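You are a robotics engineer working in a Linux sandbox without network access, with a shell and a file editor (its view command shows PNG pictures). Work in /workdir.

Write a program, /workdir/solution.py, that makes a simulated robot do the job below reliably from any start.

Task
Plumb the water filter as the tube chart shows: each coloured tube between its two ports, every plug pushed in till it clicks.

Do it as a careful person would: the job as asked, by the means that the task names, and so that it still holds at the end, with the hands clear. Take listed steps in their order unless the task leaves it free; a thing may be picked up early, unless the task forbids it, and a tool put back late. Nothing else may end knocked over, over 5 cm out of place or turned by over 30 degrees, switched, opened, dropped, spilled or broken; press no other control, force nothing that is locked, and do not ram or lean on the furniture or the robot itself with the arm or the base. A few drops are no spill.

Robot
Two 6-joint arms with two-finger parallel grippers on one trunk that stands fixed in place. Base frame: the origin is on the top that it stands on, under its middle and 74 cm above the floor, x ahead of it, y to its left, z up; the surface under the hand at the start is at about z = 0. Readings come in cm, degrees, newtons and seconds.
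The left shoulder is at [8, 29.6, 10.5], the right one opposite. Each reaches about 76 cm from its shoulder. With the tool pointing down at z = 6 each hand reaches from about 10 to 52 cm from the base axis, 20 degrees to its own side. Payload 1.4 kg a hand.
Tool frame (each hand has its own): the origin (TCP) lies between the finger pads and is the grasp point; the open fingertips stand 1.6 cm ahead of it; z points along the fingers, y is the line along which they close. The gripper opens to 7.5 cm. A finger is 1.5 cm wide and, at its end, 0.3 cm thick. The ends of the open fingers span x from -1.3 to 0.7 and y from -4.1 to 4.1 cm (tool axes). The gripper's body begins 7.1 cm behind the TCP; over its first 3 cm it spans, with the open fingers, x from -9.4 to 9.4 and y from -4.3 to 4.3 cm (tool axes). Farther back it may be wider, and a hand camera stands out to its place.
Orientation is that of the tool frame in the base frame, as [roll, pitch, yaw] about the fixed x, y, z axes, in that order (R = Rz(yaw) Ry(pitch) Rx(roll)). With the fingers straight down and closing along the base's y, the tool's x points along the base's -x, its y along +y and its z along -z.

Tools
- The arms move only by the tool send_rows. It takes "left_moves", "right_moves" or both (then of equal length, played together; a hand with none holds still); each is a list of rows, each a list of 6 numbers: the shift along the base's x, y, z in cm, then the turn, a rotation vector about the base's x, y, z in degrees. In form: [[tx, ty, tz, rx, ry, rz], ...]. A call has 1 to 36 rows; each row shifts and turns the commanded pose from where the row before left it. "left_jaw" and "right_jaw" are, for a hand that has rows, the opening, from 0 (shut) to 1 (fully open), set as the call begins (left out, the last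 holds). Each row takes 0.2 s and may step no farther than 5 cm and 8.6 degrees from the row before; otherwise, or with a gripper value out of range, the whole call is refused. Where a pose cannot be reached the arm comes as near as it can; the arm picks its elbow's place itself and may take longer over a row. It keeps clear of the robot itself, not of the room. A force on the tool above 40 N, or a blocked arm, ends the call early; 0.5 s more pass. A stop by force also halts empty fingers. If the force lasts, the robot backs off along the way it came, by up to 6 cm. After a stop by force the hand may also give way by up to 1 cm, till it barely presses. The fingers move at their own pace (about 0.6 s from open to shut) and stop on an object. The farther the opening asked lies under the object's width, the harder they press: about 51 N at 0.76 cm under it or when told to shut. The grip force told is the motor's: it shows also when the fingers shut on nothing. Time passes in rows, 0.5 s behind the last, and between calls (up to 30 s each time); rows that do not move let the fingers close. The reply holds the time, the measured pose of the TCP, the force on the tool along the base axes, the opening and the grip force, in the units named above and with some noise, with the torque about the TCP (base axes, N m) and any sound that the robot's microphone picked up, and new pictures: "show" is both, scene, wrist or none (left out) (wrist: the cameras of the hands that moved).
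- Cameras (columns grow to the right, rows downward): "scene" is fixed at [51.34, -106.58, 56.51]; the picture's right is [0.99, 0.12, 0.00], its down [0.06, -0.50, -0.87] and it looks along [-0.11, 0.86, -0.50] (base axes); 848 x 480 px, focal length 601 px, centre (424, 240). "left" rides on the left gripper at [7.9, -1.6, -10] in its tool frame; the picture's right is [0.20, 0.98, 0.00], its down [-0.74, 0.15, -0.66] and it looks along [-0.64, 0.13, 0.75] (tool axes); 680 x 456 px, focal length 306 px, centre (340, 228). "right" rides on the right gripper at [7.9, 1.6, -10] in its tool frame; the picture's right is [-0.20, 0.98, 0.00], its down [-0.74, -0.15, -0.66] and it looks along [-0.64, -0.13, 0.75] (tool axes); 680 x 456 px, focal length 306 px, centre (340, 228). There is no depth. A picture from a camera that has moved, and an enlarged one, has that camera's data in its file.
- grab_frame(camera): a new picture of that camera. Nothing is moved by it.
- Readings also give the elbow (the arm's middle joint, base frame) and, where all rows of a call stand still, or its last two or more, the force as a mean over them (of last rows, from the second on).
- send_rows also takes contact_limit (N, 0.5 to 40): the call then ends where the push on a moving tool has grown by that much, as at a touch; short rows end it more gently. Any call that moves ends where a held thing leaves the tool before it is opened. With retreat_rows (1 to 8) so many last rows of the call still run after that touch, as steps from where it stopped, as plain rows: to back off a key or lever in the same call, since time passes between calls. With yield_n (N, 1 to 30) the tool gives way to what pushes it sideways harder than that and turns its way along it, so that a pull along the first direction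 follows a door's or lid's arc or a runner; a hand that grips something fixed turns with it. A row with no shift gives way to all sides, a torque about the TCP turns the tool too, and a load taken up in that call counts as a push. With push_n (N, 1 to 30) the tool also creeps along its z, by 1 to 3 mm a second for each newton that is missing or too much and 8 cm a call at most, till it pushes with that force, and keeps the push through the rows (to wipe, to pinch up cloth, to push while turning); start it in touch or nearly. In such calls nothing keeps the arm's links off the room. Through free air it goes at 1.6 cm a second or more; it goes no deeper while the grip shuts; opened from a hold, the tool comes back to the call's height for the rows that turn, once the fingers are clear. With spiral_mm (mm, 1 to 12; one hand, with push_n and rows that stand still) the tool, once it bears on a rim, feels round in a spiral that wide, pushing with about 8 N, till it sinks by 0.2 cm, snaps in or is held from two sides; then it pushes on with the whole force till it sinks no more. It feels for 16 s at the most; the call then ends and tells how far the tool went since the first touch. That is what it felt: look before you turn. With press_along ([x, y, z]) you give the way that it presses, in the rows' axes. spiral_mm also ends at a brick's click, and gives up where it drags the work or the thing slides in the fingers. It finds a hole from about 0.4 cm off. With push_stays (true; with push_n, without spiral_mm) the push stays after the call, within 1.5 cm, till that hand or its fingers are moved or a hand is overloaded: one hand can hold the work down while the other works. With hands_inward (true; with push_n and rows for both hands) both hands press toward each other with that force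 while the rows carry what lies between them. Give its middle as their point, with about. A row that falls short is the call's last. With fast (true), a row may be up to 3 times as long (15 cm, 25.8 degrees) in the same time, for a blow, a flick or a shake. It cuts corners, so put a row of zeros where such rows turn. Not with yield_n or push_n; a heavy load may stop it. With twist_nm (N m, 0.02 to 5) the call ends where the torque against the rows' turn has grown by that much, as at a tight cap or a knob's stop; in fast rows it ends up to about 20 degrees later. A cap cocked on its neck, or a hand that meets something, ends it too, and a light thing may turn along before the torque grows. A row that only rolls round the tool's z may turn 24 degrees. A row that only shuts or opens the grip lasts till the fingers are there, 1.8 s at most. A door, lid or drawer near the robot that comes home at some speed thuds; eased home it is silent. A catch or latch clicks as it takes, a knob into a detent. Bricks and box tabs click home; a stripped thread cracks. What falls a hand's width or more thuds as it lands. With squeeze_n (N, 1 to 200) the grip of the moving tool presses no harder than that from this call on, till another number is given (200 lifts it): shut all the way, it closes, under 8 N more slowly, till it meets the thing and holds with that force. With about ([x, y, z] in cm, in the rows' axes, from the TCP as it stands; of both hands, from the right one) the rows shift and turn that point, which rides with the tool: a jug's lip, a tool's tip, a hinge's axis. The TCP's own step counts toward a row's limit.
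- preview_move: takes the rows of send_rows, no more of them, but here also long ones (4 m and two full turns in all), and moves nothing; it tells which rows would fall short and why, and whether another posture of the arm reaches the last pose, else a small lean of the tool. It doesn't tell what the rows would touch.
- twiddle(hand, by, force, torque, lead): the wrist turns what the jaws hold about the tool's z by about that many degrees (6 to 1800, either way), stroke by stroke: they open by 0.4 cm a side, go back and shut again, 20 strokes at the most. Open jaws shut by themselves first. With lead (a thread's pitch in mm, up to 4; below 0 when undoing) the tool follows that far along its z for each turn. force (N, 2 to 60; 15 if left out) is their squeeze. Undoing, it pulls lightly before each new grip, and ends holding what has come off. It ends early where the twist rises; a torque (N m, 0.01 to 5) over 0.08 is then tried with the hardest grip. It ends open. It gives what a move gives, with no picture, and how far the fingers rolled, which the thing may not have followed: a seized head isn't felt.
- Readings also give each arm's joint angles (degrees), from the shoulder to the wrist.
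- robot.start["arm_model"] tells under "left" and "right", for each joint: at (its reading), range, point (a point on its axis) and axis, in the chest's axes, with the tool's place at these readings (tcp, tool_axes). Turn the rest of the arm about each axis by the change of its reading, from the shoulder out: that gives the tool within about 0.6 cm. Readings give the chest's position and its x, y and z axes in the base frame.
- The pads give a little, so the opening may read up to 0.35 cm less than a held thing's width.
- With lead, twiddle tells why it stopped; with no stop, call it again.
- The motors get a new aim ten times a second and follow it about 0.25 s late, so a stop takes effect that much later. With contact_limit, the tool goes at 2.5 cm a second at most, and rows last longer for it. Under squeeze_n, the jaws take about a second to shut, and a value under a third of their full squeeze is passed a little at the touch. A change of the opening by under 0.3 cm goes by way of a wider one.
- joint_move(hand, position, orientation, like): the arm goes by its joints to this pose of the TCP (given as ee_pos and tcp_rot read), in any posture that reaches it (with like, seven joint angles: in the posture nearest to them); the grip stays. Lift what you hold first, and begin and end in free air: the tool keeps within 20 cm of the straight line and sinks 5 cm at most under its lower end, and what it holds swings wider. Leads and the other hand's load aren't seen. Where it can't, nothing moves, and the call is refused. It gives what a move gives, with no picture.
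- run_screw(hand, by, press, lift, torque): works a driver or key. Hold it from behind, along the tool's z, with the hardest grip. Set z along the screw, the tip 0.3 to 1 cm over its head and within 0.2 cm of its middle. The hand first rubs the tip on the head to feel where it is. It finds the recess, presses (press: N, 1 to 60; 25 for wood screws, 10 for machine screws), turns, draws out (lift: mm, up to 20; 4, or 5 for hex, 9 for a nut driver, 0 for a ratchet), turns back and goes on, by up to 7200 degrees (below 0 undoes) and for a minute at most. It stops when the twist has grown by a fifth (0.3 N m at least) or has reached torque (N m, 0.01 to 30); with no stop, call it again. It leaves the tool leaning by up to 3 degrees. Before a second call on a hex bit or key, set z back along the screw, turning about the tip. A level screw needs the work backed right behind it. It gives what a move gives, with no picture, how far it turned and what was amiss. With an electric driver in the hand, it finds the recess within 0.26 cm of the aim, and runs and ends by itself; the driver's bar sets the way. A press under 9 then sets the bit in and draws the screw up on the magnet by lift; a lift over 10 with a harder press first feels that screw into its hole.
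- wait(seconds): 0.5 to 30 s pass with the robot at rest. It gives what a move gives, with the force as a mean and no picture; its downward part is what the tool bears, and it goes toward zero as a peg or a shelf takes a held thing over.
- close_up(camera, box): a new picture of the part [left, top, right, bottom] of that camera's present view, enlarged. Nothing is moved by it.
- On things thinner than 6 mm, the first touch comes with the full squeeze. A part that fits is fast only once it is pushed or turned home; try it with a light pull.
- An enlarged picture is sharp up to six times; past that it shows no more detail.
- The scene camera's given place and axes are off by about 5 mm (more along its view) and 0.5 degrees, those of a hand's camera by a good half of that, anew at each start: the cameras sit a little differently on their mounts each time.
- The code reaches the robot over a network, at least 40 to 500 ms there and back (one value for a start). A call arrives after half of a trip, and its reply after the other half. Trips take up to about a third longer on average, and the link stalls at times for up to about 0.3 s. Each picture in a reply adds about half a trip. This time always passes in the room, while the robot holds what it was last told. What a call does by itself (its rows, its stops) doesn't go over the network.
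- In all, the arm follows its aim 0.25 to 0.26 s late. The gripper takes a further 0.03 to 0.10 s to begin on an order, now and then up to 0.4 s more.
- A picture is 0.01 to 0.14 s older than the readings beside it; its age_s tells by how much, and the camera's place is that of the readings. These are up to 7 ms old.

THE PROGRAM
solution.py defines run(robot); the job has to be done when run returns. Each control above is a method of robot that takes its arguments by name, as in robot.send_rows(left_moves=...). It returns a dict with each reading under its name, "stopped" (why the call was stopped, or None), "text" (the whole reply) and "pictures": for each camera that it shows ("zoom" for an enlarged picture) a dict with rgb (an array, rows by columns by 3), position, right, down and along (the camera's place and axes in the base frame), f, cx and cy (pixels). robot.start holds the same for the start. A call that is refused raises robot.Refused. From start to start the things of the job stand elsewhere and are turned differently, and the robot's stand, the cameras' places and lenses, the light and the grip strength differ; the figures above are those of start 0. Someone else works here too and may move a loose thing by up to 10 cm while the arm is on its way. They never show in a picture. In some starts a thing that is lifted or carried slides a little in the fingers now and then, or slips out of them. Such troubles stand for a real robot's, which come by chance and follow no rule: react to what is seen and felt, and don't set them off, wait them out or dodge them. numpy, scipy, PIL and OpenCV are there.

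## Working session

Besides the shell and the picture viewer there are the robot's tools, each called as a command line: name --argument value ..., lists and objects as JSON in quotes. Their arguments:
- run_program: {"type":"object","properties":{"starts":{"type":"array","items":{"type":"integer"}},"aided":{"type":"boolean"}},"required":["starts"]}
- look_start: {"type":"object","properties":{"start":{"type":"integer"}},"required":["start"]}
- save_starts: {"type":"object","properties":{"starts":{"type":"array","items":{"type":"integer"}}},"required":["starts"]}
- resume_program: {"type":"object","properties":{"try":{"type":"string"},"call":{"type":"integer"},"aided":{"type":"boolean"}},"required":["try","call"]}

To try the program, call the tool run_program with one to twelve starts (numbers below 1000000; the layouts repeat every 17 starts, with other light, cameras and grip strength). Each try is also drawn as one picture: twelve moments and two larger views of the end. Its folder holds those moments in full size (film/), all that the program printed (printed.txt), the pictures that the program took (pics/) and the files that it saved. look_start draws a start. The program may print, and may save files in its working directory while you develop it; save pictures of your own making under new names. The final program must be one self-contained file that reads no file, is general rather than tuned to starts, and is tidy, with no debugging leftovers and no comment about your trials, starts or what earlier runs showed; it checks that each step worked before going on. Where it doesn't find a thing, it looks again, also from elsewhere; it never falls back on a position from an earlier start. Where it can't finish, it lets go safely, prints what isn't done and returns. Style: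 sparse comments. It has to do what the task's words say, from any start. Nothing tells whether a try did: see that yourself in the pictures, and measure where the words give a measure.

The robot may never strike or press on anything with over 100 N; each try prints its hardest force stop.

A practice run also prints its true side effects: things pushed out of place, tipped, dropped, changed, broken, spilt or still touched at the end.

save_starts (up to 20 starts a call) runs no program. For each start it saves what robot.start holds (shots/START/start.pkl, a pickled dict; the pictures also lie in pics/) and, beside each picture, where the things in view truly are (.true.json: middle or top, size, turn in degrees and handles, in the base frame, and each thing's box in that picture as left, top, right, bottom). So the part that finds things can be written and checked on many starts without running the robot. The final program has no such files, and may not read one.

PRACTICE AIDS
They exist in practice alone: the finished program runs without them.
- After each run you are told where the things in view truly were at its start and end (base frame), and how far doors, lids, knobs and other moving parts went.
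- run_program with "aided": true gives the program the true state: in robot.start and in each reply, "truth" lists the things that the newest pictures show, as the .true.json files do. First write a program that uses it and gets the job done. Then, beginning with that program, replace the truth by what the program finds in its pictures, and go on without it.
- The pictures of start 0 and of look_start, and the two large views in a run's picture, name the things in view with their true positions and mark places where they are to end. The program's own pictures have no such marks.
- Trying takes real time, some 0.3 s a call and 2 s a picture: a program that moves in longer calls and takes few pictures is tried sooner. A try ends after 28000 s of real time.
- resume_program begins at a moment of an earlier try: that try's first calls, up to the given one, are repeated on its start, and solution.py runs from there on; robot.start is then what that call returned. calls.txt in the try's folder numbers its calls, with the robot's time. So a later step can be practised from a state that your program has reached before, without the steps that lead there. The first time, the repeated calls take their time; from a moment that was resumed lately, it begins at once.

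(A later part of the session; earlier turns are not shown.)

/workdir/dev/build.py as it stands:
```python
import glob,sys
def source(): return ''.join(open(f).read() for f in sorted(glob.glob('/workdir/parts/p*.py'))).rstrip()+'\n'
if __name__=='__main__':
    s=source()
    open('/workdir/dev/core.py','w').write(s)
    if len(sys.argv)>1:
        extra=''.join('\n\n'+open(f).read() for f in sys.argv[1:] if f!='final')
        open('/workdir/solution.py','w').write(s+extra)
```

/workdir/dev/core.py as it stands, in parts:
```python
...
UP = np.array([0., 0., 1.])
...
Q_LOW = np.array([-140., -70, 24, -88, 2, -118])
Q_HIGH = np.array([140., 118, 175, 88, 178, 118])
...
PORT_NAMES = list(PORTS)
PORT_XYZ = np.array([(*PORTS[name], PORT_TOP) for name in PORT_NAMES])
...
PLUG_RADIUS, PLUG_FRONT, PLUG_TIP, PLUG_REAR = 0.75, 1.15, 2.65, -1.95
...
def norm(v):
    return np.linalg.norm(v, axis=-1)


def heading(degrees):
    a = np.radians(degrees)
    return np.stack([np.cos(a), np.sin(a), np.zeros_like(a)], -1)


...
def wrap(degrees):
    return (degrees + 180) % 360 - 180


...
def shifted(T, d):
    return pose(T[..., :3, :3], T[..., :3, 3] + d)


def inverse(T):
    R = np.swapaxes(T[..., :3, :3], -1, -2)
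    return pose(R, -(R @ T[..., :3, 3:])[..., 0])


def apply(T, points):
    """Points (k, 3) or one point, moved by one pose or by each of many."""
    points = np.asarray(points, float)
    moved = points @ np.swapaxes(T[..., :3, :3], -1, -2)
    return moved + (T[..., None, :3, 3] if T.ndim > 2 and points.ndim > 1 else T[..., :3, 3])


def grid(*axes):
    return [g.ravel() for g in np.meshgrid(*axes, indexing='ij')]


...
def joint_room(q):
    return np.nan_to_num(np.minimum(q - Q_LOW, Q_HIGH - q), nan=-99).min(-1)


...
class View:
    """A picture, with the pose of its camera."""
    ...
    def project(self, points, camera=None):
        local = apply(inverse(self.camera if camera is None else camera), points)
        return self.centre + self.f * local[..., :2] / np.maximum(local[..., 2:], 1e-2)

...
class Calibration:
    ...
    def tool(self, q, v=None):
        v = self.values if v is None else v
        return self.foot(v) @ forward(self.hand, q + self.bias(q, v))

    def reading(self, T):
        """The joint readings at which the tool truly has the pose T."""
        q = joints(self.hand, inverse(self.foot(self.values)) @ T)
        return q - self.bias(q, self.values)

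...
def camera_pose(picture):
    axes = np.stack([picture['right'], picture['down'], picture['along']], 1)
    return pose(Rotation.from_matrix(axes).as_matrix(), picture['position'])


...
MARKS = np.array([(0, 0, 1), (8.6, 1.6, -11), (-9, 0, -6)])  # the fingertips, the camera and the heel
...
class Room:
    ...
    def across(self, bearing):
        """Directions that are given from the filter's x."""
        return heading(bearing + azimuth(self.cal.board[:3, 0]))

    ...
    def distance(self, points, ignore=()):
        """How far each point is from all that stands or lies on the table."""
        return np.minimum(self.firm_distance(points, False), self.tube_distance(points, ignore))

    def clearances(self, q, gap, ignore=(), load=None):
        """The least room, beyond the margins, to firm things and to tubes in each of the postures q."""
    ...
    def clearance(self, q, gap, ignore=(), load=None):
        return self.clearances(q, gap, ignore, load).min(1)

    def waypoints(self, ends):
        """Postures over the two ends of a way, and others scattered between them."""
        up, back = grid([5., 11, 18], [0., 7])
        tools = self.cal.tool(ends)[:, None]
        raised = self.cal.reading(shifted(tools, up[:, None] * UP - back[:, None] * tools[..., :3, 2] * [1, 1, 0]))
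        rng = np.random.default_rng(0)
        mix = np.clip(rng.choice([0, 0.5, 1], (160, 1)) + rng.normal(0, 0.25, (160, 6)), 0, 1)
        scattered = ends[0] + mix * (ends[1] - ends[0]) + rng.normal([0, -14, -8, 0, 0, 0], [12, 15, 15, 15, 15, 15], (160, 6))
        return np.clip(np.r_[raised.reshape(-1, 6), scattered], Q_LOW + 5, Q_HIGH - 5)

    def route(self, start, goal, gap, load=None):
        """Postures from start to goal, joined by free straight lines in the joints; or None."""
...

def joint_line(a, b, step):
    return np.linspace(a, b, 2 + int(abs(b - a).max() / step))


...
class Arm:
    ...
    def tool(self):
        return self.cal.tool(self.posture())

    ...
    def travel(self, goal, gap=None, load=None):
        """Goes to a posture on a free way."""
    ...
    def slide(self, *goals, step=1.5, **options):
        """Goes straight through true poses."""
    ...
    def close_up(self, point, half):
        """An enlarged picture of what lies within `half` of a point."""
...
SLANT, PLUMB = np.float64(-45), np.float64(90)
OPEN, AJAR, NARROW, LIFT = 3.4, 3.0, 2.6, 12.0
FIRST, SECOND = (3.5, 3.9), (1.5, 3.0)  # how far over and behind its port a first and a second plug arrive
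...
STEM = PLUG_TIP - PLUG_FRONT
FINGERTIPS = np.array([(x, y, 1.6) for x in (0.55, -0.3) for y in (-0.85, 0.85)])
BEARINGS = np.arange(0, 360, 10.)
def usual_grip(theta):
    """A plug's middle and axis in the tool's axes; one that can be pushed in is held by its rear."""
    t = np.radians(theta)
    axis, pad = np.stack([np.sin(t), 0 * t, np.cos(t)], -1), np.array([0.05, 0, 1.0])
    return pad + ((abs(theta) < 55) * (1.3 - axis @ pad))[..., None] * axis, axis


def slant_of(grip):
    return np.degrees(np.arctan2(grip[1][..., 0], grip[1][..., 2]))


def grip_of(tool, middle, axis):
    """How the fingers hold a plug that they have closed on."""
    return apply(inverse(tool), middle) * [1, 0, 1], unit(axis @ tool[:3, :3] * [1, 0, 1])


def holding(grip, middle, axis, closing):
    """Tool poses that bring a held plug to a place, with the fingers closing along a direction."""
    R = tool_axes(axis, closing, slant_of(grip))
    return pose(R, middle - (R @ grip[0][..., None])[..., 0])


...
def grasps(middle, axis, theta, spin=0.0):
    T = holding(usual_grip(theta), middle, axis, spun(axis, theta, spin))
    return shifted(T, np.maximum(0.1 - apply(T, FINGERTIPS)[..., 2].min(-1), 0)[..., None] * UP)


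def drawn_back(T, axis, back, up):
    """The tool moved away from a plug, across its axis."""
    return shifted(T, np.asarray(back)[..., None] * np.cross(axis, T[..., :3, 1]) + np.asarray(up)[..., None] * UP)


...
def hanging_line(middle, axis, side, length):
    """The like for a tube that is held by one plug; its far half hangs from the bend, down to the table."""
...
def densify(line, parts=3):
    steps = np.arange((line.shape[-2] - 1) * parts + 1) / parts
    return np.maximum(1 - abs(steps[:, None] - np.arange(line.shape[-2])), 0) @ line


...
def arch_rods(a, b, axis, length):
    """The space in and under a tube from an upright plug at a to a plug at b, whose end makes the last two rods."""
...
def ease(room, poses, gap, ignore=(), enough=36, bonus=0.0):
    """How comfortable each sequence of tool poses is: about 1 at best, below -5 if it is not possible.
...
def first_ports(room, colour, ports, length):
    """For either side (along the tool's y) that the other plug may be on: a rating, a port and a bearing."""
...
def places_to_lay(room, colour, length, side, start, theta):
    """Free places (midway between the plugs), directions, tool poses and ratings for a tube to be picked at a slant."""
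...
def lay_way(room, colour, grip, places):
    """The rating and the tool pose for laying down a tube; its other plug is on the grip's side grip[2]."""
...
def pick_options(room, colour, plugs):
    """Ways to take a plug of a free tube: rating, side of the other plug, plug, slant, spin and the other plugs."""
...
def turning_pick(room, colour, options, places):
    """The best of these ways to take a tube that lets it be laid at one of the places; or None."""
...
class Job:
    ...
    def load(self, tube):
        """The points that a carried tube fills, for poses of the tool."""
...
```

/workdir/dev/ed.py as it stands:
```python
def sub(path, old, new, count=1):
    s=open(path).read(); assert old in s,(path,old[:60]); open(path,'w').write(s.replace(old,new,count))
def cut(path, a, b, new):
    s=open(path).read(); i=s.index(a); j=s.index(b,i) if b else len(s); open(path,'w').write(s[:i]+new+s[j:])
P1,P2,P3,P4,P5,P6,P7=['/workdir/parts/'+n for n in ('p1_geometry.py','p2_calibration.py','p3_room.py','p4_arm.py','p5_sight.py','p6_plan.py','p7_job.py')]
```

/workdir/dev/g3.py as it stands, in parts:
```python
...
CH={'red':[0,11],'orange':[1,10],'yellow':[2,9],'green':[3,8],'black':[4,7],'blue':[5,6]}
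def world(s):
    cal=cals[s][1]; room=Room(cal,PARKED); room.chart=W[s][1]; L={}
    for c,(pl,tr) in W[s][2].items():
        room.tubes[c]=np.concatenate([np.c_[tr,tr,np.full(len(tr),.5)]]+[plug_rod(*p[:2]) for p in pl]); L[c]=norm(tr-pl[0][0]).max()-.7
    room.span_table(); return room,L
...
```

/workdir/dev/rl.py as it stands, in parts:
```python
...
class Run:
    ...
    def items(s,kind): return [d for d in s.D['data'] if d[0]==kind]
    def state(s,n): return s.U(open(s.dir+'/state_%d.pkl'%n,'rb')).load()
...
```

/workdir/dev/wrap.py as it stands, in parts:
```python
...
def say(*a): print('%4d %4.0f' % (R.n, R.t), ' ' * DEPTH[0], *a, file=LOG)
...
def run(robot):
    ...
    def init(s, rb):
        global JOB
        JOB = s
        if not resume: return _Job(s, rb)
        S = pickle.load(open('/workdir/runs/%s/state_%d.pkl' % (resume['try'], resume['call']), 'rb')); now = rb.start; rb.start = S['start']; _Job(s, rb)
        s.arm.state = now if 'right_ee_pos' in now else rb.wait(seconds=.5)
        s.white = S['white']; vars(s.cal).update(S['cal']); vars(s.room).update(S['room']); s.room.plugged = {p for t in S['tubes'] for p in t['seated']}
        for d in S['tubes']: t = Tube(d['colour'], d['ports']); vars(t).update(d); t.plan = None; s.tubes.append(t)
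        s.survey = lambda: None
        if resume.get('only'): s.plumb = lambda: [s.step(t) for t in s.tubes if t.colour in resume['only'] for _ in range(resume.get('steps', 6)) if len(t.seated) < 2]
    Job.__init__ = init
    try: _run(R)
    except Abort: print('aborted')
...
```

```bash
cd /workdir/dev; cat > g5.py <<'E'
from g3 import *
def loadf(held,ln): return lambda tool: densify(hanging_line(apply(tool,held[0]),tool[:,:3,:3]@held[1],held[2]*tool[:,:3,1],ln))
def lifted(cal,T):
    h=np.arange(0,LIFT+1-T[2,3]+PLUG_RADIUS); P=shifted(T,h[:,None]*UP); return P[joint_room(cal.reading(P))>2][-1]
def rt(room,a,b,load):
    t=time.time(); w=room.route(room.cal.reading(a),room.cal.reading(b),1.3,load)
    if w is None: return 'NOWAY %.0fs %s'%(time.time()-t,room.clearance(room.cal.reading(np.array([a,b])),1.3,(),load))
    q=np.concatenate([joint_line(x,y,2) for x,y in zip(w,w[1:])]); T=room.cal.tool(q)
    return 'n%d len%.0f zmax%.0f ld%.1f %.0fs'%(len(w),norm(np.diff(w,axis=0)).sum(),T[:,2,3].max(),room.distance(load(T)).min(),time.time()-t)
for s in (list(map(int,sys.argv[1:])) or sorted(W)):
    room,L=world(s); cal=room.cal; print('start',s)
    for c,ports in CH.items():
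        plugs=W[s][2][c][0]; ln=L[c]; plan=first_ports(room,c,np.array(ports),ln)
        if not plan: print(c,'NO PLAN')
        else:
          side=max(plan,key=plan.get); opts=pick_options(room,c,plugs)
          P=[np.concatenate(v) for v in zip(*[places_to_lay(room,c,ln,side,plugs[0][0],th) for th in (SLANT,PLUMB)])]
          o=turning_pick(room,c,opts,P); out=' '.join('%+d:%.1f p%d b%d'%(k,v[0],v[1],wrap(v[2])) for k,v in plan.items())
          room.tubes.pop(c)
          if o:
            held=(*usual_grip(o[3]),o[1]); r,T=lay_way(room,c,held,P)
            out+=' | '+rt(room,lifted(cal,grasps(*o[2][:2],o[3],o[4])),shifted(T,LIFT*UP),loadf(held,ln))
          P=places_to_lay(room,c,ln,side,plugs[0][0],SLANT); rated=ease(room,P[2],2.6,(c,),12,P[3]) if len(P[0]) else np.array([-9])
          if rated.max()<-5: out+=' | NO SLANT PLACE'
          else:
            held=(*usual_grip(SLANT),side); _,port,b=plan[side]
            H=drawn_back(holding(held,apply(cal.board,PORT_XYZ[port])+(PLUG_TIP+FIRST[0])*UP,-UP,room.across(b)),-UP,FIRST[1],0)
            out+=' | '+rt(room,lifted(cal,P[2][rated.argmax(),0]),H,loadf(held,ln))
          print(' %-6s'%c,out,flush=True)
        a,b=apply(room.cal.board,PORT_XYZ[ports])+1.15*UP; room.tubes[c]=arch_rods(a,b,-UP,ln); room.plugged|=set(ports)
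E
export OMP_NUM_THREADS=1 OPENBLAS_NUM_THREADS=1; (python3 g5.py 0 2 5 > /tmp/a.txt 2>&1 & python3 g5.py 6 9 13 > /tmp/b.txt 2>&1; wait); cat /tmp/a.txt /tmp/b.txt
```

```text
start 0
 red    +1:1.7 p11 b-150 -1:1.7 p11 b-20 | n3 len112 zmax26 ld3.3 0s | n3 len130 zmax41 ld2.5 1s
 orange +1:-0.7 p10 b-180 | n2 len26 zmax14 ld3.4 0s | n4 len171 zmax30 ld0.2 2s
yellow NO PLAN
 green  +1:-0.7 p3 b-90 -1:1.4 p8 b-60 | n5 len308 zmax51 ld-0.1 3s | n3 len147 zmax31 ld2.3 1s
 black  +1:1.6 p4 b-100 -1:-0.1 p7 b-60 | n3 len170 zmax21 ld5.7 0s | n3 len192 zmax32 ld3.9 0s
 blue   +1:2.4 p5 b-90 -1:-0.1 p6 b-80 | n4 len199 zmax39 ld-2.9 3s | n4 len230 zmax35 ld3.5 2s
start 2
 red    +1:2.6 p0 b10 -1:2.7 p11 b0 | n2 len73 zmax14 ld8.0 0s | n3 len160 zmax33 ld2.9 1s
 orange +1:2.8 p1 b0 -1:2.0 p10 b-10 | n3 len162 zmax54 ld3.7 1s | n3 len190 zmax30 ld2.9 1s
 yellow +1:2.3 p2 b-20 -1:1.2 p9 b-10 | n2 len87 zmax14 ld5.2 0s | n4 len176 zmax28 ld2.3 2s
 green  -1:2.0 p8 b-30 | NOWAY 4s [6.86 4.55] | NOWAY 4s [2.76 1.13]
 black  +1:-0.2 p4 b-140 -1:2.4 p7 b-40 | n2 len69 zmax14 ld5.5 0s | n3 len162 zmax25 ld3.4 0s
 blue   +1:2.4 p5 b-60 -1:1.4 p6 b-70 | n2 len79 zmax14 ld5.4 0s | n5 len216 zmax31 ld3.5 3s
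start 5
 red    +1:2.5 p0 b10 -1:2.7 p11 b0 | n3 len101 zmax27 ld3.2 1s | n3 len134 zmax36 ld2.9 1s
 orange +1:2.7 p1 b0 -1:2.0 p10 b0 | n3 len150 zmax45 ld2.0 1s | n4 len158 zmax44 ld2.9 2s
 yellow +1:2.5 p2 b-20 -1:1.3 p9 b-10 | n2 len74 zmax14 ld9.7 0s | n3 len140 zmax33 ld2.3 1s
 green  +1:2.4 p3 b-50 -1:1.9 p8 b-30 | n2 len121 zmax14 ld6.4 0s | n5 len202 zmax17 ld1.6 3s
 black  +1:2.3 p4 b-40 -1:2.6 p7 b-40 | n2 len73 zmax14 ld7.1 0s | n3 len132 zmax23 ld3.2 0s
 blue   +1:2.7 p5 b-70 -1:1.6 p6 b-70 | n2 len103 zmax14 ld6.9 0s | n4 len218 zmax38 ld4.5 3s
start 6
 red    +1:2.2 p11 b-160 -1:1.5 p0 b-150 | n3 len142 zmax30 ld5.3 1s | n3 len164 zmax19 ld2.5 0s
 orange +1:2.0 p1 b-40 -1:0.1 p1 b-170 | n4 len247 zmax32 ld3.7 1s | n3 len156 zmax37 ld1.7 1s
 yellow +1:1.5 p2 b-40 | n3 len96 zmax14 ld4.6 0s | n3 len157 zmax16 ld1.7 0s
 green  +1:1.3 p3 b-60 -1:1.2 p8 b-60 | n4 len166 zmax30 ld-0.0 1s | n3 len186 zmax21 ld1.7 0s
 black  +1:0.8 p4 b-70 -1:-1.9 p4 b-70 | n3 len130 zmax38 ld2.9 0s | n3 len172 zmax33 ld2.3 0s
 blue   +1:2.6 p5 b-70 -1:-2.3 p6 b-70 | n4 len251 zmax30 ld4.3 1s | n4 len192 zmax28 ld3.1 3s
start 9
 red    +1:2.6 p0 b-30 -1:1.9 p11 b-20 | n3 len118 zmax38 ld3.7 0s | n4 len143 zmax20 ld2.1 2s
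 orange +1:1.9 p1 b-40 -1:0.8 p1 b-150 | n3 len192 zmax47 ld3.1 1s | n3 len139 zmax21 ld1.7 0s
 yellow +1:1.2 p2 b-50 -1:-0.8 p2 b-70 | n2 len174 zmax14 ld5.7 0s | n3 len158 zmax31 ld1.7 0s
 green  +1:1.6 p3 b-60 -1:1.5 p8 b-60 | n4 len211 zmax41 ld1.0 3s | n2 len159 zmax14 ld1.7 0s
 black  +1:1.9 p4 b-70 -1:-0.6 p4 b-80 | n3 len159 zmax25 ld3.7 0s | n3 len163 zmax24 ld2.3 0s
 blue   +1:2.7 p5 b-80 -1:-0.4 p6 b-80 | n4 len223 zmax41 ld2.0 2s | n4 len175 zmax38 ld3.1 2s
start 13
 red    +1:2.2 p0 b-30 -1:0.9 p0 b-150 | n3 len134 zmax37 ld4.2 0s | n3 len132 zmax16 ld2.1 1s
 orange +1:1.9 p1 b-40 -1:-0.2 p1 b-150 | NOWAY 5s [2.19 7.67] | n3 len161 zmax38 ld1.7 1s
 yellow +1:1.4 p2 b-40 | n2 len131 zmax15 ld4.5 0s | n3 len111 zmax18 ld1.7 0s
 green  +1:1.6 p3 b-60 -1:1.3 p8 b-60 | n2 len140 zmax14 ld-4.0 0s | n3 len189 zmax21 ld1.7 0s
 black  +1:0.9 p4 b-70 -1:-0.8 p4 b-70 | n3 len125 zmax30 ld4.4 0s | n3 len188 zmax24 ld2.3 0s
 blue   +1:2.4 p5 b-70 -1:-2.2 p6 b-70 | n4 len142 zmax38 ld3.5 1s | n4 len185 zmax32 ld3.0 3s
```

```bash
cd /workdir/dev; cat > g6.py <<'E'
from g3 import *
s=int(sys.argv[1]); upto=sys.argv[2]
room,L=world(s); cal=room.cal; print(cal.values[19:],apply(inverse(cal.board),room.chart[:3,3]))
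for c,ports in CH.items():
    if c==upto: break
    a,b=apply(room.cal.board,PORT_XYZ[ports])+1.15*UP; room.tubes[c]=arch_rods(a,b,-UP,L[c]); room.plugged|=set(ports)
print('    ',''.join('%3d'%(wrap(b)/10) for b in BEARINGS))
for p in CH[upto]:
  P=apply(cal.board,PORT_XYZ[p]); print(PORT_NAMES[p],P)
  for th in (-50.,-45.,-40.,-35.,-30.,-25.,-15.):
    g=usual_grip(np.float64(th)); seated=holding(g,P+PLUG_FRONT*UP,-UP,room.across(BEARINGS)); row=''
    for T in seated:
        h=FIRST if th==-45 else SECOND
        poses=np.array([T,*(drawn_back(T,-UP,*st) for st in ((0,h[0]+STEM),(h[1],h[0]+STEM),(4,1)))]); q=cal.reading(poses); jr=np.nan_to_num(np.minimum(q-Q_LOW,Q_HIGH-q),nan=-99)
        if jr.min()<4: row+=' J%d'%(jr.min(0).argmin()+1) if jr.min()>-99 else '  .'
        else:
            f,t=room.clearances(q,2.2,(upto,)).min(0); row+='  F' if f<-.25 else ' t%d'%min(9,-t*3) if t<-.3 else '  f' if f<0 else '  +'
    print('%4d'%th,row)
E
python3 g6.py 0 yellow; python3 g6.py 0 orange
```

```text
[ 28.08 -24.77  43.79] [20.68  2.2   0.  ]
       0  1  2  3  4  5  6  7  8  9 10 11 12 13 14 15 16 17-18-17-16-15-14-13-12-11-10 -9 -8 -7 -6 -5 -4 -3 -2 -1
CARBON OUT [ 19.07 -27.65   6.1 ]
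 -50  J4 J4 J4 J4 J4 J4 J4 J4 J4 J4 J4 J4 J4 J4 J4 J4 J4 J4 J4 J4 J4 J4 J4 J1 J4 J4 J4 J4 J4 J4 J4 J4 J4 J4 J4 J4
 -45  J4 J4 J4 J4 J4 J4 J4 J4 J4 J4 J4 J4 J4 J4 J4 J4 J4 J4 J4 J4 J4 J4 J4 J1 J4 J4 J4 J4 J4 J4 J4 J4 J4 J4 J4 J4
 -40  J4 J4 J4 J4 J4 J4 J4 J4 J4 J4 J4 J4 J4 J4 J4 J4 J4 J4 J4 J4 J4 J4 J4 J1 J4 J4 J4 J4 J4 J4 J4 J4 J4 J4 J4 J4
 -35  J4 J4 J4 J4 J4 J4 J4 J4 J4 J4 J4 J4 J4 J4 J4 J4 J4 J4 J4 J4 J4 J4 J4 J1 J4 J4 J4 J4 J4 J4 J4 J4 J4 J4 J4 J4
 -30  J4 J4 J4 J4 J4 J4 J4 J4 J4 J4 J4 J4 J4 J4 J4 t9  F  F J4 J4 J4 J4 J4 J4 J4 J4 J4 J4 J4 J4  +  +  + J4 J4 J4
 -25  J4 J4 J4 J4 J4 J4 J4 J4 J4 J4 J4 J4 J4 t9 t9 t9 t8 t6 t5 J4 J4 J4 J4 J6 J6 J4 J4 J4 J4 J4  +  +  +  +  + J4
 -15   +  +  +  +  +  +  +  + t6 t6 t9 t9 t9 t9 t9 t9 t8 t6 t6 J4 J4 J6 J6 J6 J6 J6 J6 J4 J4  +  +  +  +  +  +  +
PUMP IN [ 36.18 -20.94   6.1 ]
 -50  J4 J4  .  .  .  .  .  .  .  .  .  . J4 J4 J4 J4  F  F  F  F J6 J6 J6 J6 J6 J6 J6 J6 J6  F  F  F  F J4 J4 J4
 -45  J4  .  .  .  .  .  .  .  .  .  .  . J4 J4 J4 J4 J4  F  F  F J6 J6 J6 J6 J6 J6 J6 J6 J6  F  F  F  F J4 J4 J4
 -40  J4 J4  .  .  .  .  .  .  .  .  . J4 J4 J4 J4 J4  F  F  F  F J6 J6 J6 J6 J6 J6 J6 J6 J6  +  +  +  +  + J4 J4
 -35  J4 J4 J4  .  .  .  .  .  .  . J4 J4 J4 J4 J4  F  F  F  F  F J6 J6 J6 J6 J6 J6 J6 J6 J6  +  +  +  +  + J4 J4
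 -30  J4 J4 J4 J4  .  .  .  .  .  . J4 J4 J4 J4 J4 t1 t4  F  F  F J6 J6 J6 J6 J6 J6 J6 J6 J6  +  +  +  +  + J4 J4
 -25  J4 J4 J4 J4 J4 J4  .  . J4 J4 J4 J4 J4 J4 J4 t1 t4 t6 t7 t9 J6 J6 J6 J6 J6 J6 J6 J6 J6 J6  +  +  +  +  + J4
 -15  J4 J4 J4 J4 J4 J4 J4 J4 J4 J4 J4 J4 J4  +  + t1 t3 t6 t6 t7 J6 J6 J6 J6 J6 J6 J6 J6 J6 J6  +  +  +  +  +  +
[ 28.08 -24.77  43.79] [20.68  2.2   0.  ]
       0  1  2  3  4  5  6  7  8  9 10 11 12 13 14 15 16 17-18-17-16-15-14-13-12-11-10 -9 -8 -7 -6 -5 -4 -3 -2 -1
SEDIMENT OUT [ 14.22 -22.6    6.1 ]
 -50  J4 J4 J4 J4 J4 J4 J4 J4 J4 J4 J4 J4 J4 J4 J4 J4 J4 J4 J4 J4 J4 J4 J4 J1 J1 J1 J1 J4 J4 J4 J4 J4 J4 J4 J4 J4
 -45  J4 J4 J4 J4 J4 J4 J4 J4 J4 J4 J4 J4 J4 J4 J4 J4 J4 J4 J4 J4 J4 J4 J4 J1 J1 J1 J1 J4 J4 J4 J4 J4 J4 J4 J4 J4
 -40  J4 J4 J4 J4 J4 J4 J4 J4 J4 J4 J4 J4 J4 J4 J4 J4 J4 J4 J4 J4 J4 J4 J4 J1 J1 J1 J1 J4 J4 J4 J4 J4 J4 J4 J4 J4
 -35  J4 J4 J4 J4 J4 J4 J4 J4 J4 J4 J4 J4 J4 J4 J4 J4 J4 J4 J4 J4 J4 J4 J4 J1 J1 J1 J1 J4 J4 J4 J4 J4 J4 J4 J4 J4
 -30  J4 J4 J4 J4 J4 J4 J4 J4 J4 J4 J4 J4 J4 J4 J4 J4 J4 J4 J4 J4 J4 J4 J4 J4 J1 J1 J1 J4 J4 J4 J4 J4 J4 J4 J4 J4
 -25  J4 J4 J4 J4 J4 J4 J4 J4 J4 J4 J4 J4 J4 J4 J4 J4 J4 J4 J4 J4 J4 J4 J4 J4 J1 J1 J1 J4 J4 J4 J4 J4 J4 J4 J4 J4
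 -15   +  +  +  +  +  +  +  + t5 t5 t9 t9 t9 t9 t8 t6 t6 t3 t1  + J4 J4 J4 J4 J4 J4 J1 J6 J6 J4 J4 J4 J4 J4 J4  +
CARBON IN [ 31.34 -15.89   6.1 ]
 -50  J4 J4 J4 J4  .  .  .  .  .  .  .  . J4 J4 J4 J4 J4 J4 t7  F  F  F J6 J6 J6 J6 J6 J6 J6 J6  F  F  F  F J4 J4
 -45  J4 J4 J4 J4  .  .  .  .  .  .  .  . J4 J4 J4 J4 J4 J4 t6  F  F  F J6 J6 J6 J6 J6 J6 J6 J6  F  F  F  F J4 J4
 -40  J4 J4 J4 J4 J4 J4  .  .  .  . J4 J4 J4 J4 J4 J4 J4  F t5  F  F  F J6 J6 J6 J6 J6 J6 J6 J6  +  +  +  +  + J4
 -35  J4 J4 J4 J4 J4 J4 J4 J4 J4 J4 J4 J4 J4 J4 J4 J4 J4  F t6  F  F  F J6 J6 J6 J6 J6 J6 J6 J6  +  +  +  +  +  +
 -30  J4 J4 J4 J4 J4 J4 J4 J4 J4 J4 J4 J4 J4 J4 J4 J4 t5 t6 t7 t9 t9 J6 J6 J6 J6 J6 J6 J6 J6 J6  +  +  +  +  +  +
 -25   + J4 J4 J4 J4 J4 J4 J4 J4 J4 J4 J4 J4 J4 J4 J4 t5 t6 t7 t9 t9 J6 J6 J6 J6 J6 J6 J6 J6 J6 J6  +  +  +  +  +
 -15   +  + J4 J4 J4 J4 J4 J4 J4 J4 J4 J4 J4 J4  + t1 t3 t6 t6 t7 t8 J6 J6 J6 J6 J6 J6 J6 J6 J6 J6  +  +  +  +  +
```

```bash
cd /workdir/dev; python3 - <<'E'
from ed import *
cut(P3,"    def waypoints(self, ends):","def joint_line(",'''    def waypoints(self, ends, count):
        """Postures over the two ends of a way, and others scattered between and above them."""
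        up, back = grid([5., 11, 18], [0., 7])
        tools = self.cal.tool(ends)[:, None]
        raised = self.cal.reading(shifted(tools, up[:, None] * UP - back[:, None] * tools[..., :3, 2] * [1, 1, 0]))
        rng = np.random.default_rng(count)
        mix = np.clip(rng.choice([0, 0.5, 1], (count, 1)) + rng.normal(0, 0.25, (count, 6)), 0, 1)
        scatter = rng.normal([0, -14, -8, 0, 0, 0], [12, 15, 15, 15, 15, 15], (count, 6)) * rng.uniform(0.6, 0.8 + count / 200, (count, 1))
        nodes = np.clip(np.r_[raised.reshape(-1, 6), ends[0] + mix * (ends[1] - ends[0]) + scatter], Q_LOW + 5, Q_HIGH - 5)
        return nodes[np.isfinite(nodes).all(1)]

    def route(self, start, goal, gap, load=None):
        """Postures from start to goal, joined by free straight lines in the joints; or None."""
        ends = np.array([start, goal])
        least, places = self.clearance(ends, gap, (), load) - 0.3, apply(self.cal.tool(ends), MARKS)

        def free(q):
            away = norm(apply(self.cal.tool(q), MARKS)[:, None] - places).max(2)
            return self.clearance(q, gap, (), load) >= np.minimum(margin, (least + 0.1 * margin * np.maximum(away - 3, 0)).min(1))

        def joined(a, b):
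            q = joint_line(a, b, 2.5)
            return all(free(q[k::4]).all() for k in (2, 0, 1, 3) if k < len(q))

        for margin, count in ((2.0, 140), (1.6, 300), (0.8, 360)):
            if joined(start, goal):
                return ends
            nodes = self.waypoints(ends, count)
            way = shortest_way(np.r_[ends, nodes[free(nodes)]], joined)
            if way is not None:
                return way
        return None


def shortest_way(nodes, joined):
    """From the first posture to the second by way of the others; only the steps that are wanted get tested."""
    cost, tried = norm((nodes[:, None] - nodes) * [1.3, 1.5, 1.5, 1, 1, 1]) + 12, set()
    for _ in range(400):
        length, before = dijkstra(cost, indices=1, return_predecessors=True)
        if np.isinf(length[0]):
            break
        way = [0]
        while way[-1] != 1:
            way.append(before[way[-1]])
        for a, b in zip(way, way[1:]):
            if (a, b) not in tried and not joined(nodes[a], nodes[b]):
                cost[a, b] = cost[b, a] = 0
                others = np.array([k for k in range(len(nodes)) if (a, k) not in tried and (k, b) not in tried])
                for end, other in ((a, b), (b, a)):
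                    alike = others[norm(nodes[others] - nodes[other]) < 0.4 * norm(nodes[a] - nodes[b])]
                    cost[end, alike] *= 1.15
                    cost[alike, end] *= 1.15
                break
            tried.add((a, b))
        else:
            return nodes[way]
    return None


''')
s=open('wrap.py').read()
s=s.replace("        if not resume: return _Job(s, rb)\n","""        if not resume:
            _Job(s, rb); me = json.load(open('/workdir/dev/plan.json')).get(os.getcwd().split('start')[-1], {})
            if me.get('order'):
                sv = s.survey
                def survey(): sv(); s.tubes = [t for c in me['order'] for t in s.tubes if t.colour == c]
                s.survey = survey
            if me.get('exec'): s.plumb = lambda: exec(open('/workdir/dev/' + me['exec']).read(), dict(globals(), job=s))
            return
""")
s=s.replace("        if resume.get('only')","        if resume.get('exec'): s.plumb = lambda: exec(open('/workdir/dev/' + resume['exec']).read(), dict(globals(), job=s))\n        if resume.get('only')")
open('wrap.py','w').write(s)
E
python3 build.py; export OMP_NUM_THREADS=1 OPENBLAS_NUM_THREADS=1; (python3 g5.py 2 5 > /tmp/a.txt 2>&1 & python3 g5.py 6 13 > /tmp/b.txt 2>&1; wait); cat /tmp/a.txt /tmp/b.txt | cut -d'|' -f2-
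```

```text
start 2
 n2 len73 zmax14 ld8.0 0s | n3 len163 zmax38 ld2.9 2s
 n4 len160 zmax37 ld3.3 1s | n4 len191 zmax31 ld2.9 1s
 n2 len87 zmax14 ld5.2 0s | n3 len172 zmax35 ld2.3 1s
 n4 len221 zmax42 ld4.1 2s | n4 len217 zmax46 ld2.1 3s
 n2 len69 zmax14 ld5.5 0s | n4 len163 zmax20 ld3.4 1s
 n2 len79 zmax14 ld5.4 0s | n4 len203 zmax50 ld4.0 0s
start 5
 n3 len88 zmax26 ld3.6 0s | n4 len127 zmax38 ld2.9 1s
 n4 len149 zmax26 ld2.0 0s | n4 len162 zmax28 ld2.9 1s
 n2 len74 zmax14 ld9.7 0s | n3 len142 zmax33 ld2.3 0s
 n2 len121 zmax14 ld6.4 0s | n4 len224 zmax36 ld1.6 1s
 n2 len73 zmax14 ld7.1 0s | n3 len144 zmax36 ld4.5 0s
 n2 len103 zmax14 ld6.9 0s | n4 len217 zmax51 ld3.0 1s
start 6
 n3 len148 zmax36 ld4.6 1s | n3 len167 zmax28 ld2.5 1s
 n4 len248 zmax35 ld4.8 1s | n4 len163 zmax36 ld1.7 2s
 n3 len99 zmax30 ld3.0 0s | n3 len157 zmax23 ld1.7 0s
 n4 len178 zmax28 ld-0.0 2s | n3 len205 zmax21 ld1.7 1s
 n4 len133 zmax44 ld4.6 1s | n3 len178 zmax28 ld2.3 0s
 n4 len259 zmax36 ld3.6 1s | n4 len178 zmax34 ld3.0 2s
start 13
 n3 len136 zmax33 ld5.0 1s | n3 len134 zmax16 ld2.1 0s
 n4 len207 zmax48 ld2.9 3s | n4 len174 zmax37 ld1.7 1s
 n2 len131 zmax15 ld4.5 0s | n3 len110 zmax18 ld1.7 0s
 n2 len140 zmax14 ld-4.0 0s | n3 len199 zmax31 ld1.7 0s
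 n3 len128 zmax33 ld3.6 0s | n3 len184 zmax29 ld2.3 0s
 n4 len148 zmax43 ld3.0 0s | n4 len189 zmax32 ld3.1 1s
```

```bash
cd /workdir/dev; python3 - <<'E'
from ed import *
cut(P3,"                others = np.array([k for k","                break\n            tried.add","")
E
python3 build.py; export OMP_NUM_THREADS=1 OPENBLAS_NUM_THREADS=1; (python3 g5.py 2 5 1 > /tmp/a.txt 2>&1 & python3 g5.py 6 13 10 > /tmp/b.txt 2>&1; wait); cat /tmp/a.txt /tmp/b.txt | grep -E 'NO|start|[4-9]s|[0-9][0-9]s'
cat > x_cam.py <<'E'
arm=job.arm; room=job.room; cal=job.cal
tube=job.tubes[0]
P=places_to_lay(room,'none',18,1,np.array([30,-50,0.]),SLANT); rated=ease(room,P[2],2.6,(),12,P[3]); k=rated.argmax(); c,yaw=P[0][k],P[1][k]
say('place',c,yaw)
T=shifted(grasps(c,heading(yaw),SLANT),0.0*UP)
arm.travel(cal.reading(shifted(T,6*UP)),1.5)
arm.slide(shifted(T,1.2*UP))
for dz in (.6,.3,0,-.3):
    arm.slide(shifted(T,dz*UP)); say('dz',dz,'tips',apply(arm.tool,FINGERTIPS)[:,2].min(),arm.state['right_mean force'],arm.state['right_torque'])
arm.slide(shifted(T,.5*UP)); arm.slide(shifted(T,.4*UP))
for th in np.arange(-45,-32,1.5):
    T=shifted(grasps(c,heading(yaw),th),.4*UP); arm.slide(T); A=arm.tool
    say('th',th,'true %.1f'%slant_of(grip_of(A,c,heading(yaw))),'tips %.2f'%apply(A,FINGERTIPS)[:,2].min(),'cam %.2f'%apply(A,[8.6,1.6,-11])[2],arm.state['right_mean force'],arm.state['right_torque'])
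    if th==-42:
        sc=arm.robot.start['pictures']['scene']; v=View(sc,camera_pose(sc)); u=v.project(apply(A,[4,0,-5])); arm.robot.close_up(camera='scene',box=[int(u[0]-88),int(u[1]-50),int(u[0]+88),int(u[1]+50)])
    if arm.lifted_by>6: break
arm.slide(shifted(T,6*UP))
E
echo '{"3":{"exec":"x_cam.py"},"2":{"order":["black","blue"]},"6":{"order":["black","blue"]},"13":{"order":["black","blue"]},"5":{"order":["green","blue"]},"11":{"order":["blue","black"]}}' > plan.json; python3 build.py wrap.py
```

```text
start 2
 orange +1:2.8 p1 b0 -1:2.0 p10 b-10 | n4 len160 zmax37 ld3.3 2s | n4 len187 zmax33 ld2.9 4s
 green  -1:2.0 p8 b-30 | n4 len213 zmax39 ld4.7 2s | n4 len203 zmax42 ld2.1 8s
start 5
 green  +1:2.4 p3 b-50 -1:1.9 p8 b-30 | n2 len121 zmax14 ld6.4 0s | n5 len207 zmax19 ld1.6 7s
start 1
start 6
 green  +1:1.3 p3 b-60 -1:1.2 p8 b-60 | n4 len178 zmax28 ld-0.0 5s | n3 len192 zmax21 ld1.7 0s
start 13
 blue   +1:2.4 p5 b-70 -1:-2.2 p6 b-70 | n4 len148 zmax43 ld3.0 2s | n4 len189 zmax32 ld3.1 5s
start 10
 orange +1:2.9 p1 b-20 -1:1.9 p10 b-10 | n3 len168 zmax37 ld3.4 0s | n4 len178 zmax23 ld2.3 5s
```

run_program --starts '[3,2,6,13,5,11]' --aided true

```text
start 3: the program ran to its end; ended at 95 s after 34 calls; force stops 0; side effects: none; picture: runs/024_start3/film.png
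truly, at the start (base frame, cm): red tube middle [65.0, -42.4, 0.4]; red tube plug middle [57.7, -36.6, 0.8], turned 39.0 degrees; red tube plug middle [61.9, -33.6, 0.8], turned -149.0 degrees; orange tube middle [24.5, 25.5, 0.4]; orange tube plug middle [26.4, 15.6, 0.8], turned -165.0 degrees; orange tube plug middle [31.0, 17.9, 0.8], turned 37.0 degrees; yellow tube middle [55.7, -52.8, 0.4]; yellow tube plug middle [48.7, -45.5, 0.8], turned 33.0 degrees; yellow tube plug middle [53.3, -43.0, 0.8], turned -156.0 degrees; green tube middle [6.7, 6.1, 0.4]; green tube plug middle [9.6, -3.8, 0.8], turned -154.0 degrees; green tube plug middle [14.0, -1.1, 0.8], turned 37.0 degrees; blue tube middle [16.1, 10.8, 0.5]; blue tube plug middle [19.8, 4.5, 0.8], turned -133.0 degrees; blue tube plug middle [23.0, 8.6, 0.8], turned 55.0 degrees; black tube middle [75.1, -32.0, 0.4]
truly, at the end (base frame, cm): red tube middle [65.0, -42.4, 0.4]; red tube plug middle [57.7, -36.6, 0.8], turned 39.0 degrees; red tube plug middle [61.9, -33.6, 0.8], turned -149.0 degrees; orange tube middle [24.5, 25.5, 0.4]; orange tube plug middle [26.4, 15.6, 0.8], turned -165.0 degrees; orange tube plug middle [31.0, 17.9, 0.8], turned 37.0 degrees; yellow tube middle [55.7, -52.8, 0.4]; yellow tube plug middle [48.7, -45.5, 0.8], turned 33.0 degrees; yellow tube plug middle [53.3, -43.0, 0.8], turned -156.0 degrees; green tube middle [6.7, 6.1, 0.4]; green tube plug middle [9.6, -3.8, 0.8], turned -154.0 degrees; green tube plug middle [14.0, -1.1, 0.8], turned 37.0 degrees; blue tube middle [16.1, 10.8, 0.5]; blue tube plug middle [19.8, 4.5, 0.8], turned -133.0 degrees; blue tube plug middle [23.0, 8.6, 0.8], turned 55.0 degrees; black tube middle [75.1, -32.0, 0.4]
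Not done: the red tube is not plugged into FEED and SEDIMENT IN
Not done: the orange tube is not plugged into SEDIMENT OUT and CARBON IN
Not done: the yellow tube is not plugged into CARBON OUT and PUMP IN
Not done: the green tube is not plugged into PUMP OUT and MEMBRANE IN
Not done: the black tube is not plugged into WASTE and DRAIN
Not done: the blue tube is not plugged into PURE and TAP
time 94 calls 34 cpu 38 real 174 mem 441

start 2: the program ran to its end; ended at 496 s after 215 calls; force stops 0; side effects: none; picture: runs/024_start2/film.png
truly, at the start (base frame, cm): red tube middle [38.3, -61.5, 0.4]; red tube plug middle [33.8, -53.3, 0.8], turned 16.0 degrees; red tube plug middle [38.9, -52.2, 0.8], turned -172.0 degrees; orange tube middle [46.1, 9.3, 0.4]; orange tube plug middle [44.4, -0.7, 0.8], turned 175.0 degrees; orange tube plug middle [49.5, -0.2, 0.8], turned 16.0 degrees; yellow tube middle [18.7, -61.7, 0.4]; yellow tube plug middle [15.3, -52.2, 0.8], turned 10.0 degrees; yellow tube plug middle [20.4, -51.7, 0.8], turned -179.0 degrees; green tube middle [21.2, 10.5, 0.4]; blue tube middle [34.9, 6.3, 0.5]; blue tube plug middle [32.6, -0.7, 0.8], turned 178.0 degrees; black tube middle [53.3, -59.7, 0.4]; black tube plug middle [51.9, -49.5, 0.8], turned -2.0 degrees; black tube plug middle [57.1, -50.2, 0.8], turned 169.0 degrees; water filter unit middle [33.9, -26.4, 3.0], turned -94.0 degrees
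truly, at the end (base frame, cm): red tube middle [38.3, -61.5, 0.4]; red tube plug middle [33.8, -53.3, 0.8], turned 16.0 degrees; red tube plug middle [38.9, -52.2, 0.8], turned -172.0 degrees; orange tube middle [46.1, 9.3, 0.4]; orange tube plug middle [44.4, -0.7, 0.8], turned 175.0 degrees; orange tube plug middle [49.5, -0.2, 0.8], turned 16.0 degrees; yellow tube middle [18.7, -61.7, 0.4]; yellow tube plug middle [15.3, -52.2, 0.8], turned 9.0 degrees; yellow tube plug middle [20.5, -51.7, 0.8], turned 180.0 degrees; green tube middle [21.2, 10.5, 0.4]; blue tube middle [28.4, -41.4, 13.7]; blue tube plug middle [25.8, -39.1, 6.9], turned -151.0 degrees; blue tube plug middle [30.6, -44.0, 6.9], turned -150.0 degrees; black tube middle [34.1, -40.1, 15.8]; black tube plug middle [25.9, -35.4, 6.9], turned -113.0 degrees; black tube plug middle [42.5, -44.4, 6.9], turned -89.0 degrees
black tube: its port is not where it was
All tubes are plugged in.
time 496 calls 215 cpu 91 real 656 mem 540

start 6: the program ran to its end; ended at 176 s after 70 calls; force stops 0; side effects: none; picture: runs/024_start6/film.png
truly, at the start (base frame, cm): red tube middle [63.7, -44.1, 0.4]; red tube plug middle [57.8, -36.9, 0.8], turned 27.0 degrees; red tube plug middle [62.5, -34.9, 0.8], turned -161.0 degrees; orange tube middle [19.0, 16.0, 0.4]; orange tube plug middle [27.2, 10.1, 0.8], turned -122.0 degrees; orange tube plug middle [29.0, 14.9, 0.8], turned 80.0 degrees; yellow tube middle [57.5, -49.3, 0.4]; yellow tube plug middle [49.5, -43.2, 0.8], turned 42.0 degrees; yellow tube plug middle [53.6, -40.0, 0.8], turned -147.0 degrees; green tube middle [9.6, 2.0, 0.6]; green tube plug middle [4.9, -7.0, 0.7], turned 168.0 degrees; green tube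 plug middle [9.4, -8.1, 0.7], turned 165.0 degrees; blue tube middle [13.3, 2.4, 0.8]; blue tube plug middle [20.0, -0.7, 0.8], turned 60.0 degrees; blue tube plug middle [20.2, 4.7, 0.8], turned 90.0 degrees; black tube middle [74.6, -31.2, 0.4]
truly, at the end (base frame, cm): red tube middle [63.7, -44.1, 0.4]; red tube plug middle [57.8, -36.9, 0.8], turned 27.0 degrees; red tube plug middle [62.5, -34.9, 0.8], turned -161.0 degrees; orange tube middle [19.0, 16.0, 0.4]; orange tube plug middle [27.2, 10.1, 0.8], turned -122.0 degrees; orange tube plug middle [29.0, 14.9, 0.8], turned 80.0 degrees; yellow tube middle [57.5, -49.3, 0.4]; yellow tube plug middle [49.5, -43.2, 0.8], turned 42.0 degrees; yellow tube plug middle [53.6, -40.0, 0.8], turned -147.0 degrees; green tube middle [9.6, 2.0, 0.6]; green tube plug middle [4.9, -7.0, 0.7], turned 168.0 degrees; green tube plug middle [9.4, -8.1, 0.7], turned 165.0 degrees; blue tube middle [13.3, 2.4, 0.8]; blue tube plug middle [20.0, -0.7, 0.8], turned 60.0 degrees; blue tube plug middle [20.2, 4.7, 0.8], turned 90.0 degrees; black tube middle [75.0, -30.8, 0.4]
black tube: the fingers missed its plug
black tube: the fingers missed its plug
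black tube: it lies out of reach
black tube: it lies out of reach
black tube: it lies out of reach
black tube: it lies out of reach
aborted
time 176 calls 70 cpu 70 real 275 mem 427

start 13: the program ran to its end; ended at 295 s after 126 calls; force stops 0; side effects: black tube b is still touched; picture: runs/024_start13/film.png
truly, at the start (base frame, cm): red tube middle [63.1, -38.7, 0.4]; red tube plug middle [54.7, -34.6, 0.8], turned 52.0 degrees; red tube plug middle [58.3, -30.8, 0.8], turned -137.0 degrees; orange tube middle [18.4, 19.4, 0.4]; orange tube plug middle [23.5, 10.7, 0.8], turned -145.0 degrees; orange tube plug middle [27.1, 14.4, 0.8], turned 56.0 degrees; yellow tube middle [47.0, -40.4, 0.4]; yellow tube plug middle [36.9, -41.6, 0.8], turned 87.0 degrees; yellow tube plug middle [37.7, -36.4, 0.8], turned -102.0 degrees; green tube middle [-2.3, -7.0, 0.4]; green tube plug middle [5.9, -13.1, 0.8], turned -117.0 degrees; green tube plug middle [7.8, -8.3, 0.8], turned 74.0 degrees; blue tube middle [12.0, 11.4, 0.5]; blue tube plug middle [14.4, 4.5, 0.8], turned -143.0 degrees; blue tube plug middle [18.4, 7.9, 0.8], turned 44.0 degrees; black tube middle [71.5, -30.5, 0.4]
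truly, at the end (base frame, cm): red tube middle [63.1, -38.7, 0.4]; red tube plug middle [54.7, -34.6, 0.8], turned 52.0 degrees; red tube plug middle [58.3, -30.8, 0.8], turned -137.0 degrees; orange tube plug middle [23.5, 10.7, 0.8], turned -145.0 degrees; orange tube plug middle [27.1, 14.4, 0.8], turned 56.0 degrees; yellow tube middle [47.0, -40.4, 0.4]; yellow tube plug middle [36.9, -41.6, 0.8], turned 87.0 degrees; yellow tube plug middle [37.7, -36.4, 0.8], turned -102.0 degrees; green tube middle [-2.3, -7.0, 0.4]; green tube plug middle [5.9, -13.1, 0.8], turned -117.0 degrees; green tube plug middle [7.8, -8.3, 0.8], turned 74.0 degrees; blue tube middle [12.0, 11.4, 0.5]; blue tube plug middle [14.4, 4.5, 0.8], turned -143.0 degrees; blue tube plug middle [18.4, 7.9, 0.8], turned 44.0 degrees; black tube middle [43.3, -29.6, 20.4]; black tube plug middle [43.5, -29.8, 9.6], turned 65.0 degrees
black tube: its plug did not go in
.py", line 1943, in let_go
    def let_go(s, tube): SETBACKS[0] += 1; return lg(s, tube)
                                                  ~~^^^^^^^^^
  File "solution.py", line 1888, in g
    try: r = f(*a, **k)
             ~^^^^^^^^^
  File "solution.py", line 1790, in let_go
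    self.put_back(tube, self.places(tube, arm.tool[:3, 3], True))
                        ~~~~~~~~~~~^^^^^^^^^^^^^^^^^^^^^^^^^^^^^
  File "solution.py", line 1616, in places
    side = max(tube.plan, key=tube.plan.get)
                              ^^^^^^^^^^^^^
AttributeError: 'NoneType' object has no attribute 'get'

time 295 calls 126 cpu 52 real 426 mem 360

start 5: the program ran to its end; ended at 441 s after 171 calls; force stops 0; side effects: none; picture: runs/024_start5/film.png
truly, at the start (base frame, cm): red tube middle [37.0, -66.4, 0.4]; red tube plug middle [34.4, -57.5, 0.8], turned 3.0 degrees; red tube plug middle [39.6, -57.5, 0.8], turned 175.0 degrees; orange tube middle [46.5, 13.5, 0.4]; orange tube plug middle [44.1, 3.7, 0.8], turned 171.0 degrees; orange tube plug middle [49.3, 3.8, 0.8], turned 12.0 degrees; yellow tube middle [23.9, -66.6, 0.4]; yellow tube plug middle [22.2, -56.7, 0.8], turned -1.0 degrees; yellow tube plug middle [27.4, -57.2, 0.8], turned 170.0 degrees; green tube middle [29.6, 11.4, 0.4]; green tube plug middle [28.5, 1.2, 0.8], turned -15.0 degrees; blue tube middle [39.2, 8.2, 0.5]; blue tube plug middle [34.1, 3.0, 0.8], turned 152.0 degrees; black tube middle [46.7, -66.7, 0.4]; black tube plug middle [42.9, -57.2, 0.8], turned 12.0 degrees; black tube plug middle [48.1, -56.5, 0.8], turned -177.0 degrees
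truly, at the end (base frame, cm): red tube middle [37.0, -66.4, 0.4]; red tube plug middle [34.4, -57.5, 0.8], turned 3.0 degrees; red tube plug middle [39.6, -57.5, 0.8], turned 175.0 degrees; orange tube middle [46.5, 13.5, 0.4]; orange tube plug middle [44.1, 3.7, 0.8], turned 171.0 degrees; orange tube plug middle [49.3, 3.8, 0.8], turned 12.0 degrees; yellow tube middle [23.9, -66.6, 0.4]; yellow tube plug middle [22.2, -56.7, 0.8], turned -1.0 degrees; yellow tube plug middle [27.4, -57.2, 0.8], turned 170.0 degrees; green tube middle [35.6, -34.8, 15.8]; green tube plug middle [27.4, -30.3, 6.9], turned -145.0 degrees; green tube plug middle [43.5, -39.7, 6.9], turned -160.0 degrees; blue tube middle [29.0, -42.5, 13.7]; blue tube plug middle [26.5, -40.1, 6.9], turned -164.0 degrees; blue tube plug middle [31.0, -45.2, 6.9], turned -160.0 degrees; black tube middle [46.7, -66.7, 0.4]
green tube: the fingers missed its plug
green tube: the fingers missed its plug
All tubes are plugged in.
time 441 calls 171 cpu 91 real 580 mem 586

start 11: the program ran to its end; ended at 384 s after 164 calls; force stops 0; side effects: none; picture: runs/024_start11/film.png
truly, at the start (base frame, cm): red tube middle [64.6, -44.1, 0.4]; red tube plug middle [55.7, -41.4, 0.8], turned 61.0 degrees; red tube plug middle [58.6, -37.1, 0.8], turned -128.0 degrees; orange tube middle [26.2, 21.8, 0.4]; orange tube plug middle [29.1, 12.1, 0.8], turned -159.0 degrees; orange tube plug middle [33.5, 14.8, 0.8], turned 42.0 degrees; yellow tube middle [42.2, -50.8, 0.4]; yellow tube plug middle [32.1, -51.3, 0.8], turned 82.0 degrees; yellow tube plug middle [33.2, -46.2, 0.8], turned -107.0 degrees; green tube middle [6.4, 4.0, 0.4]; green tube plug middle [7.4, -6.2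, 0.8], turned -165.0 degrees; green tube plug middle [12.3, -4.3, 0.8], turned 27.0 degrees; blue tube middle [11.8, 11.4, 0.5]; blue tube plug middle [13.8, 4.4, 0.8], turned -147.0 degrees; black tube middle [72.2, -33.4, 0.4]; black tube plug middle [62.4, -30.4, 0.8], turned 63.0 degrees
truly, at the end (base frame, cm): red tube middle [64.6, -44.1, 0.4]; red tube plug middle [55.7, -41.4, 0.8], turned 61.0 degrees; red tube plug middle [58.6, -37.1, 0.8], turned -128.0 degrees; orange tube middle [26.2, 21.8, 0.4]; orange tube plug middle [29.1, 12.1, 0.8], turned -159.0 degrees; orange tube plug middle [33.5, 14.8, 0.8], turned 42.0 degrees; yellow tube middle [42.2, -50.8, 0.4]; yellow tube plug middle [32.1, -51.3, 0.8], turned 82.0 degrees; yellow tube plug middle [33.2, -46.2, 0.8], turned -107.0 degrees; green tube middle [6.4, 4.0, 0.4]; green tube plug middle [7.4, -6.2, 0.8], turned -165.0 degrees; green tube plug middle [12.3, -4.3, 0.8], turned 27.0 degrees; blue tube middle [44.0, -29.9, 13.7]; blue tube plug middle [47.3, -29.5, 6.9], turned 116.0 degrees; blue tube plug middle [40.5, -29.9, 6.9], turned 128.0 degrees; black tube middle [46.9, -24.5, 15.8]
black tube: its second plug is out of reach
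All tubes are plugged in.
time 384 calls 164 cpu 77 real 554 mem 438
```

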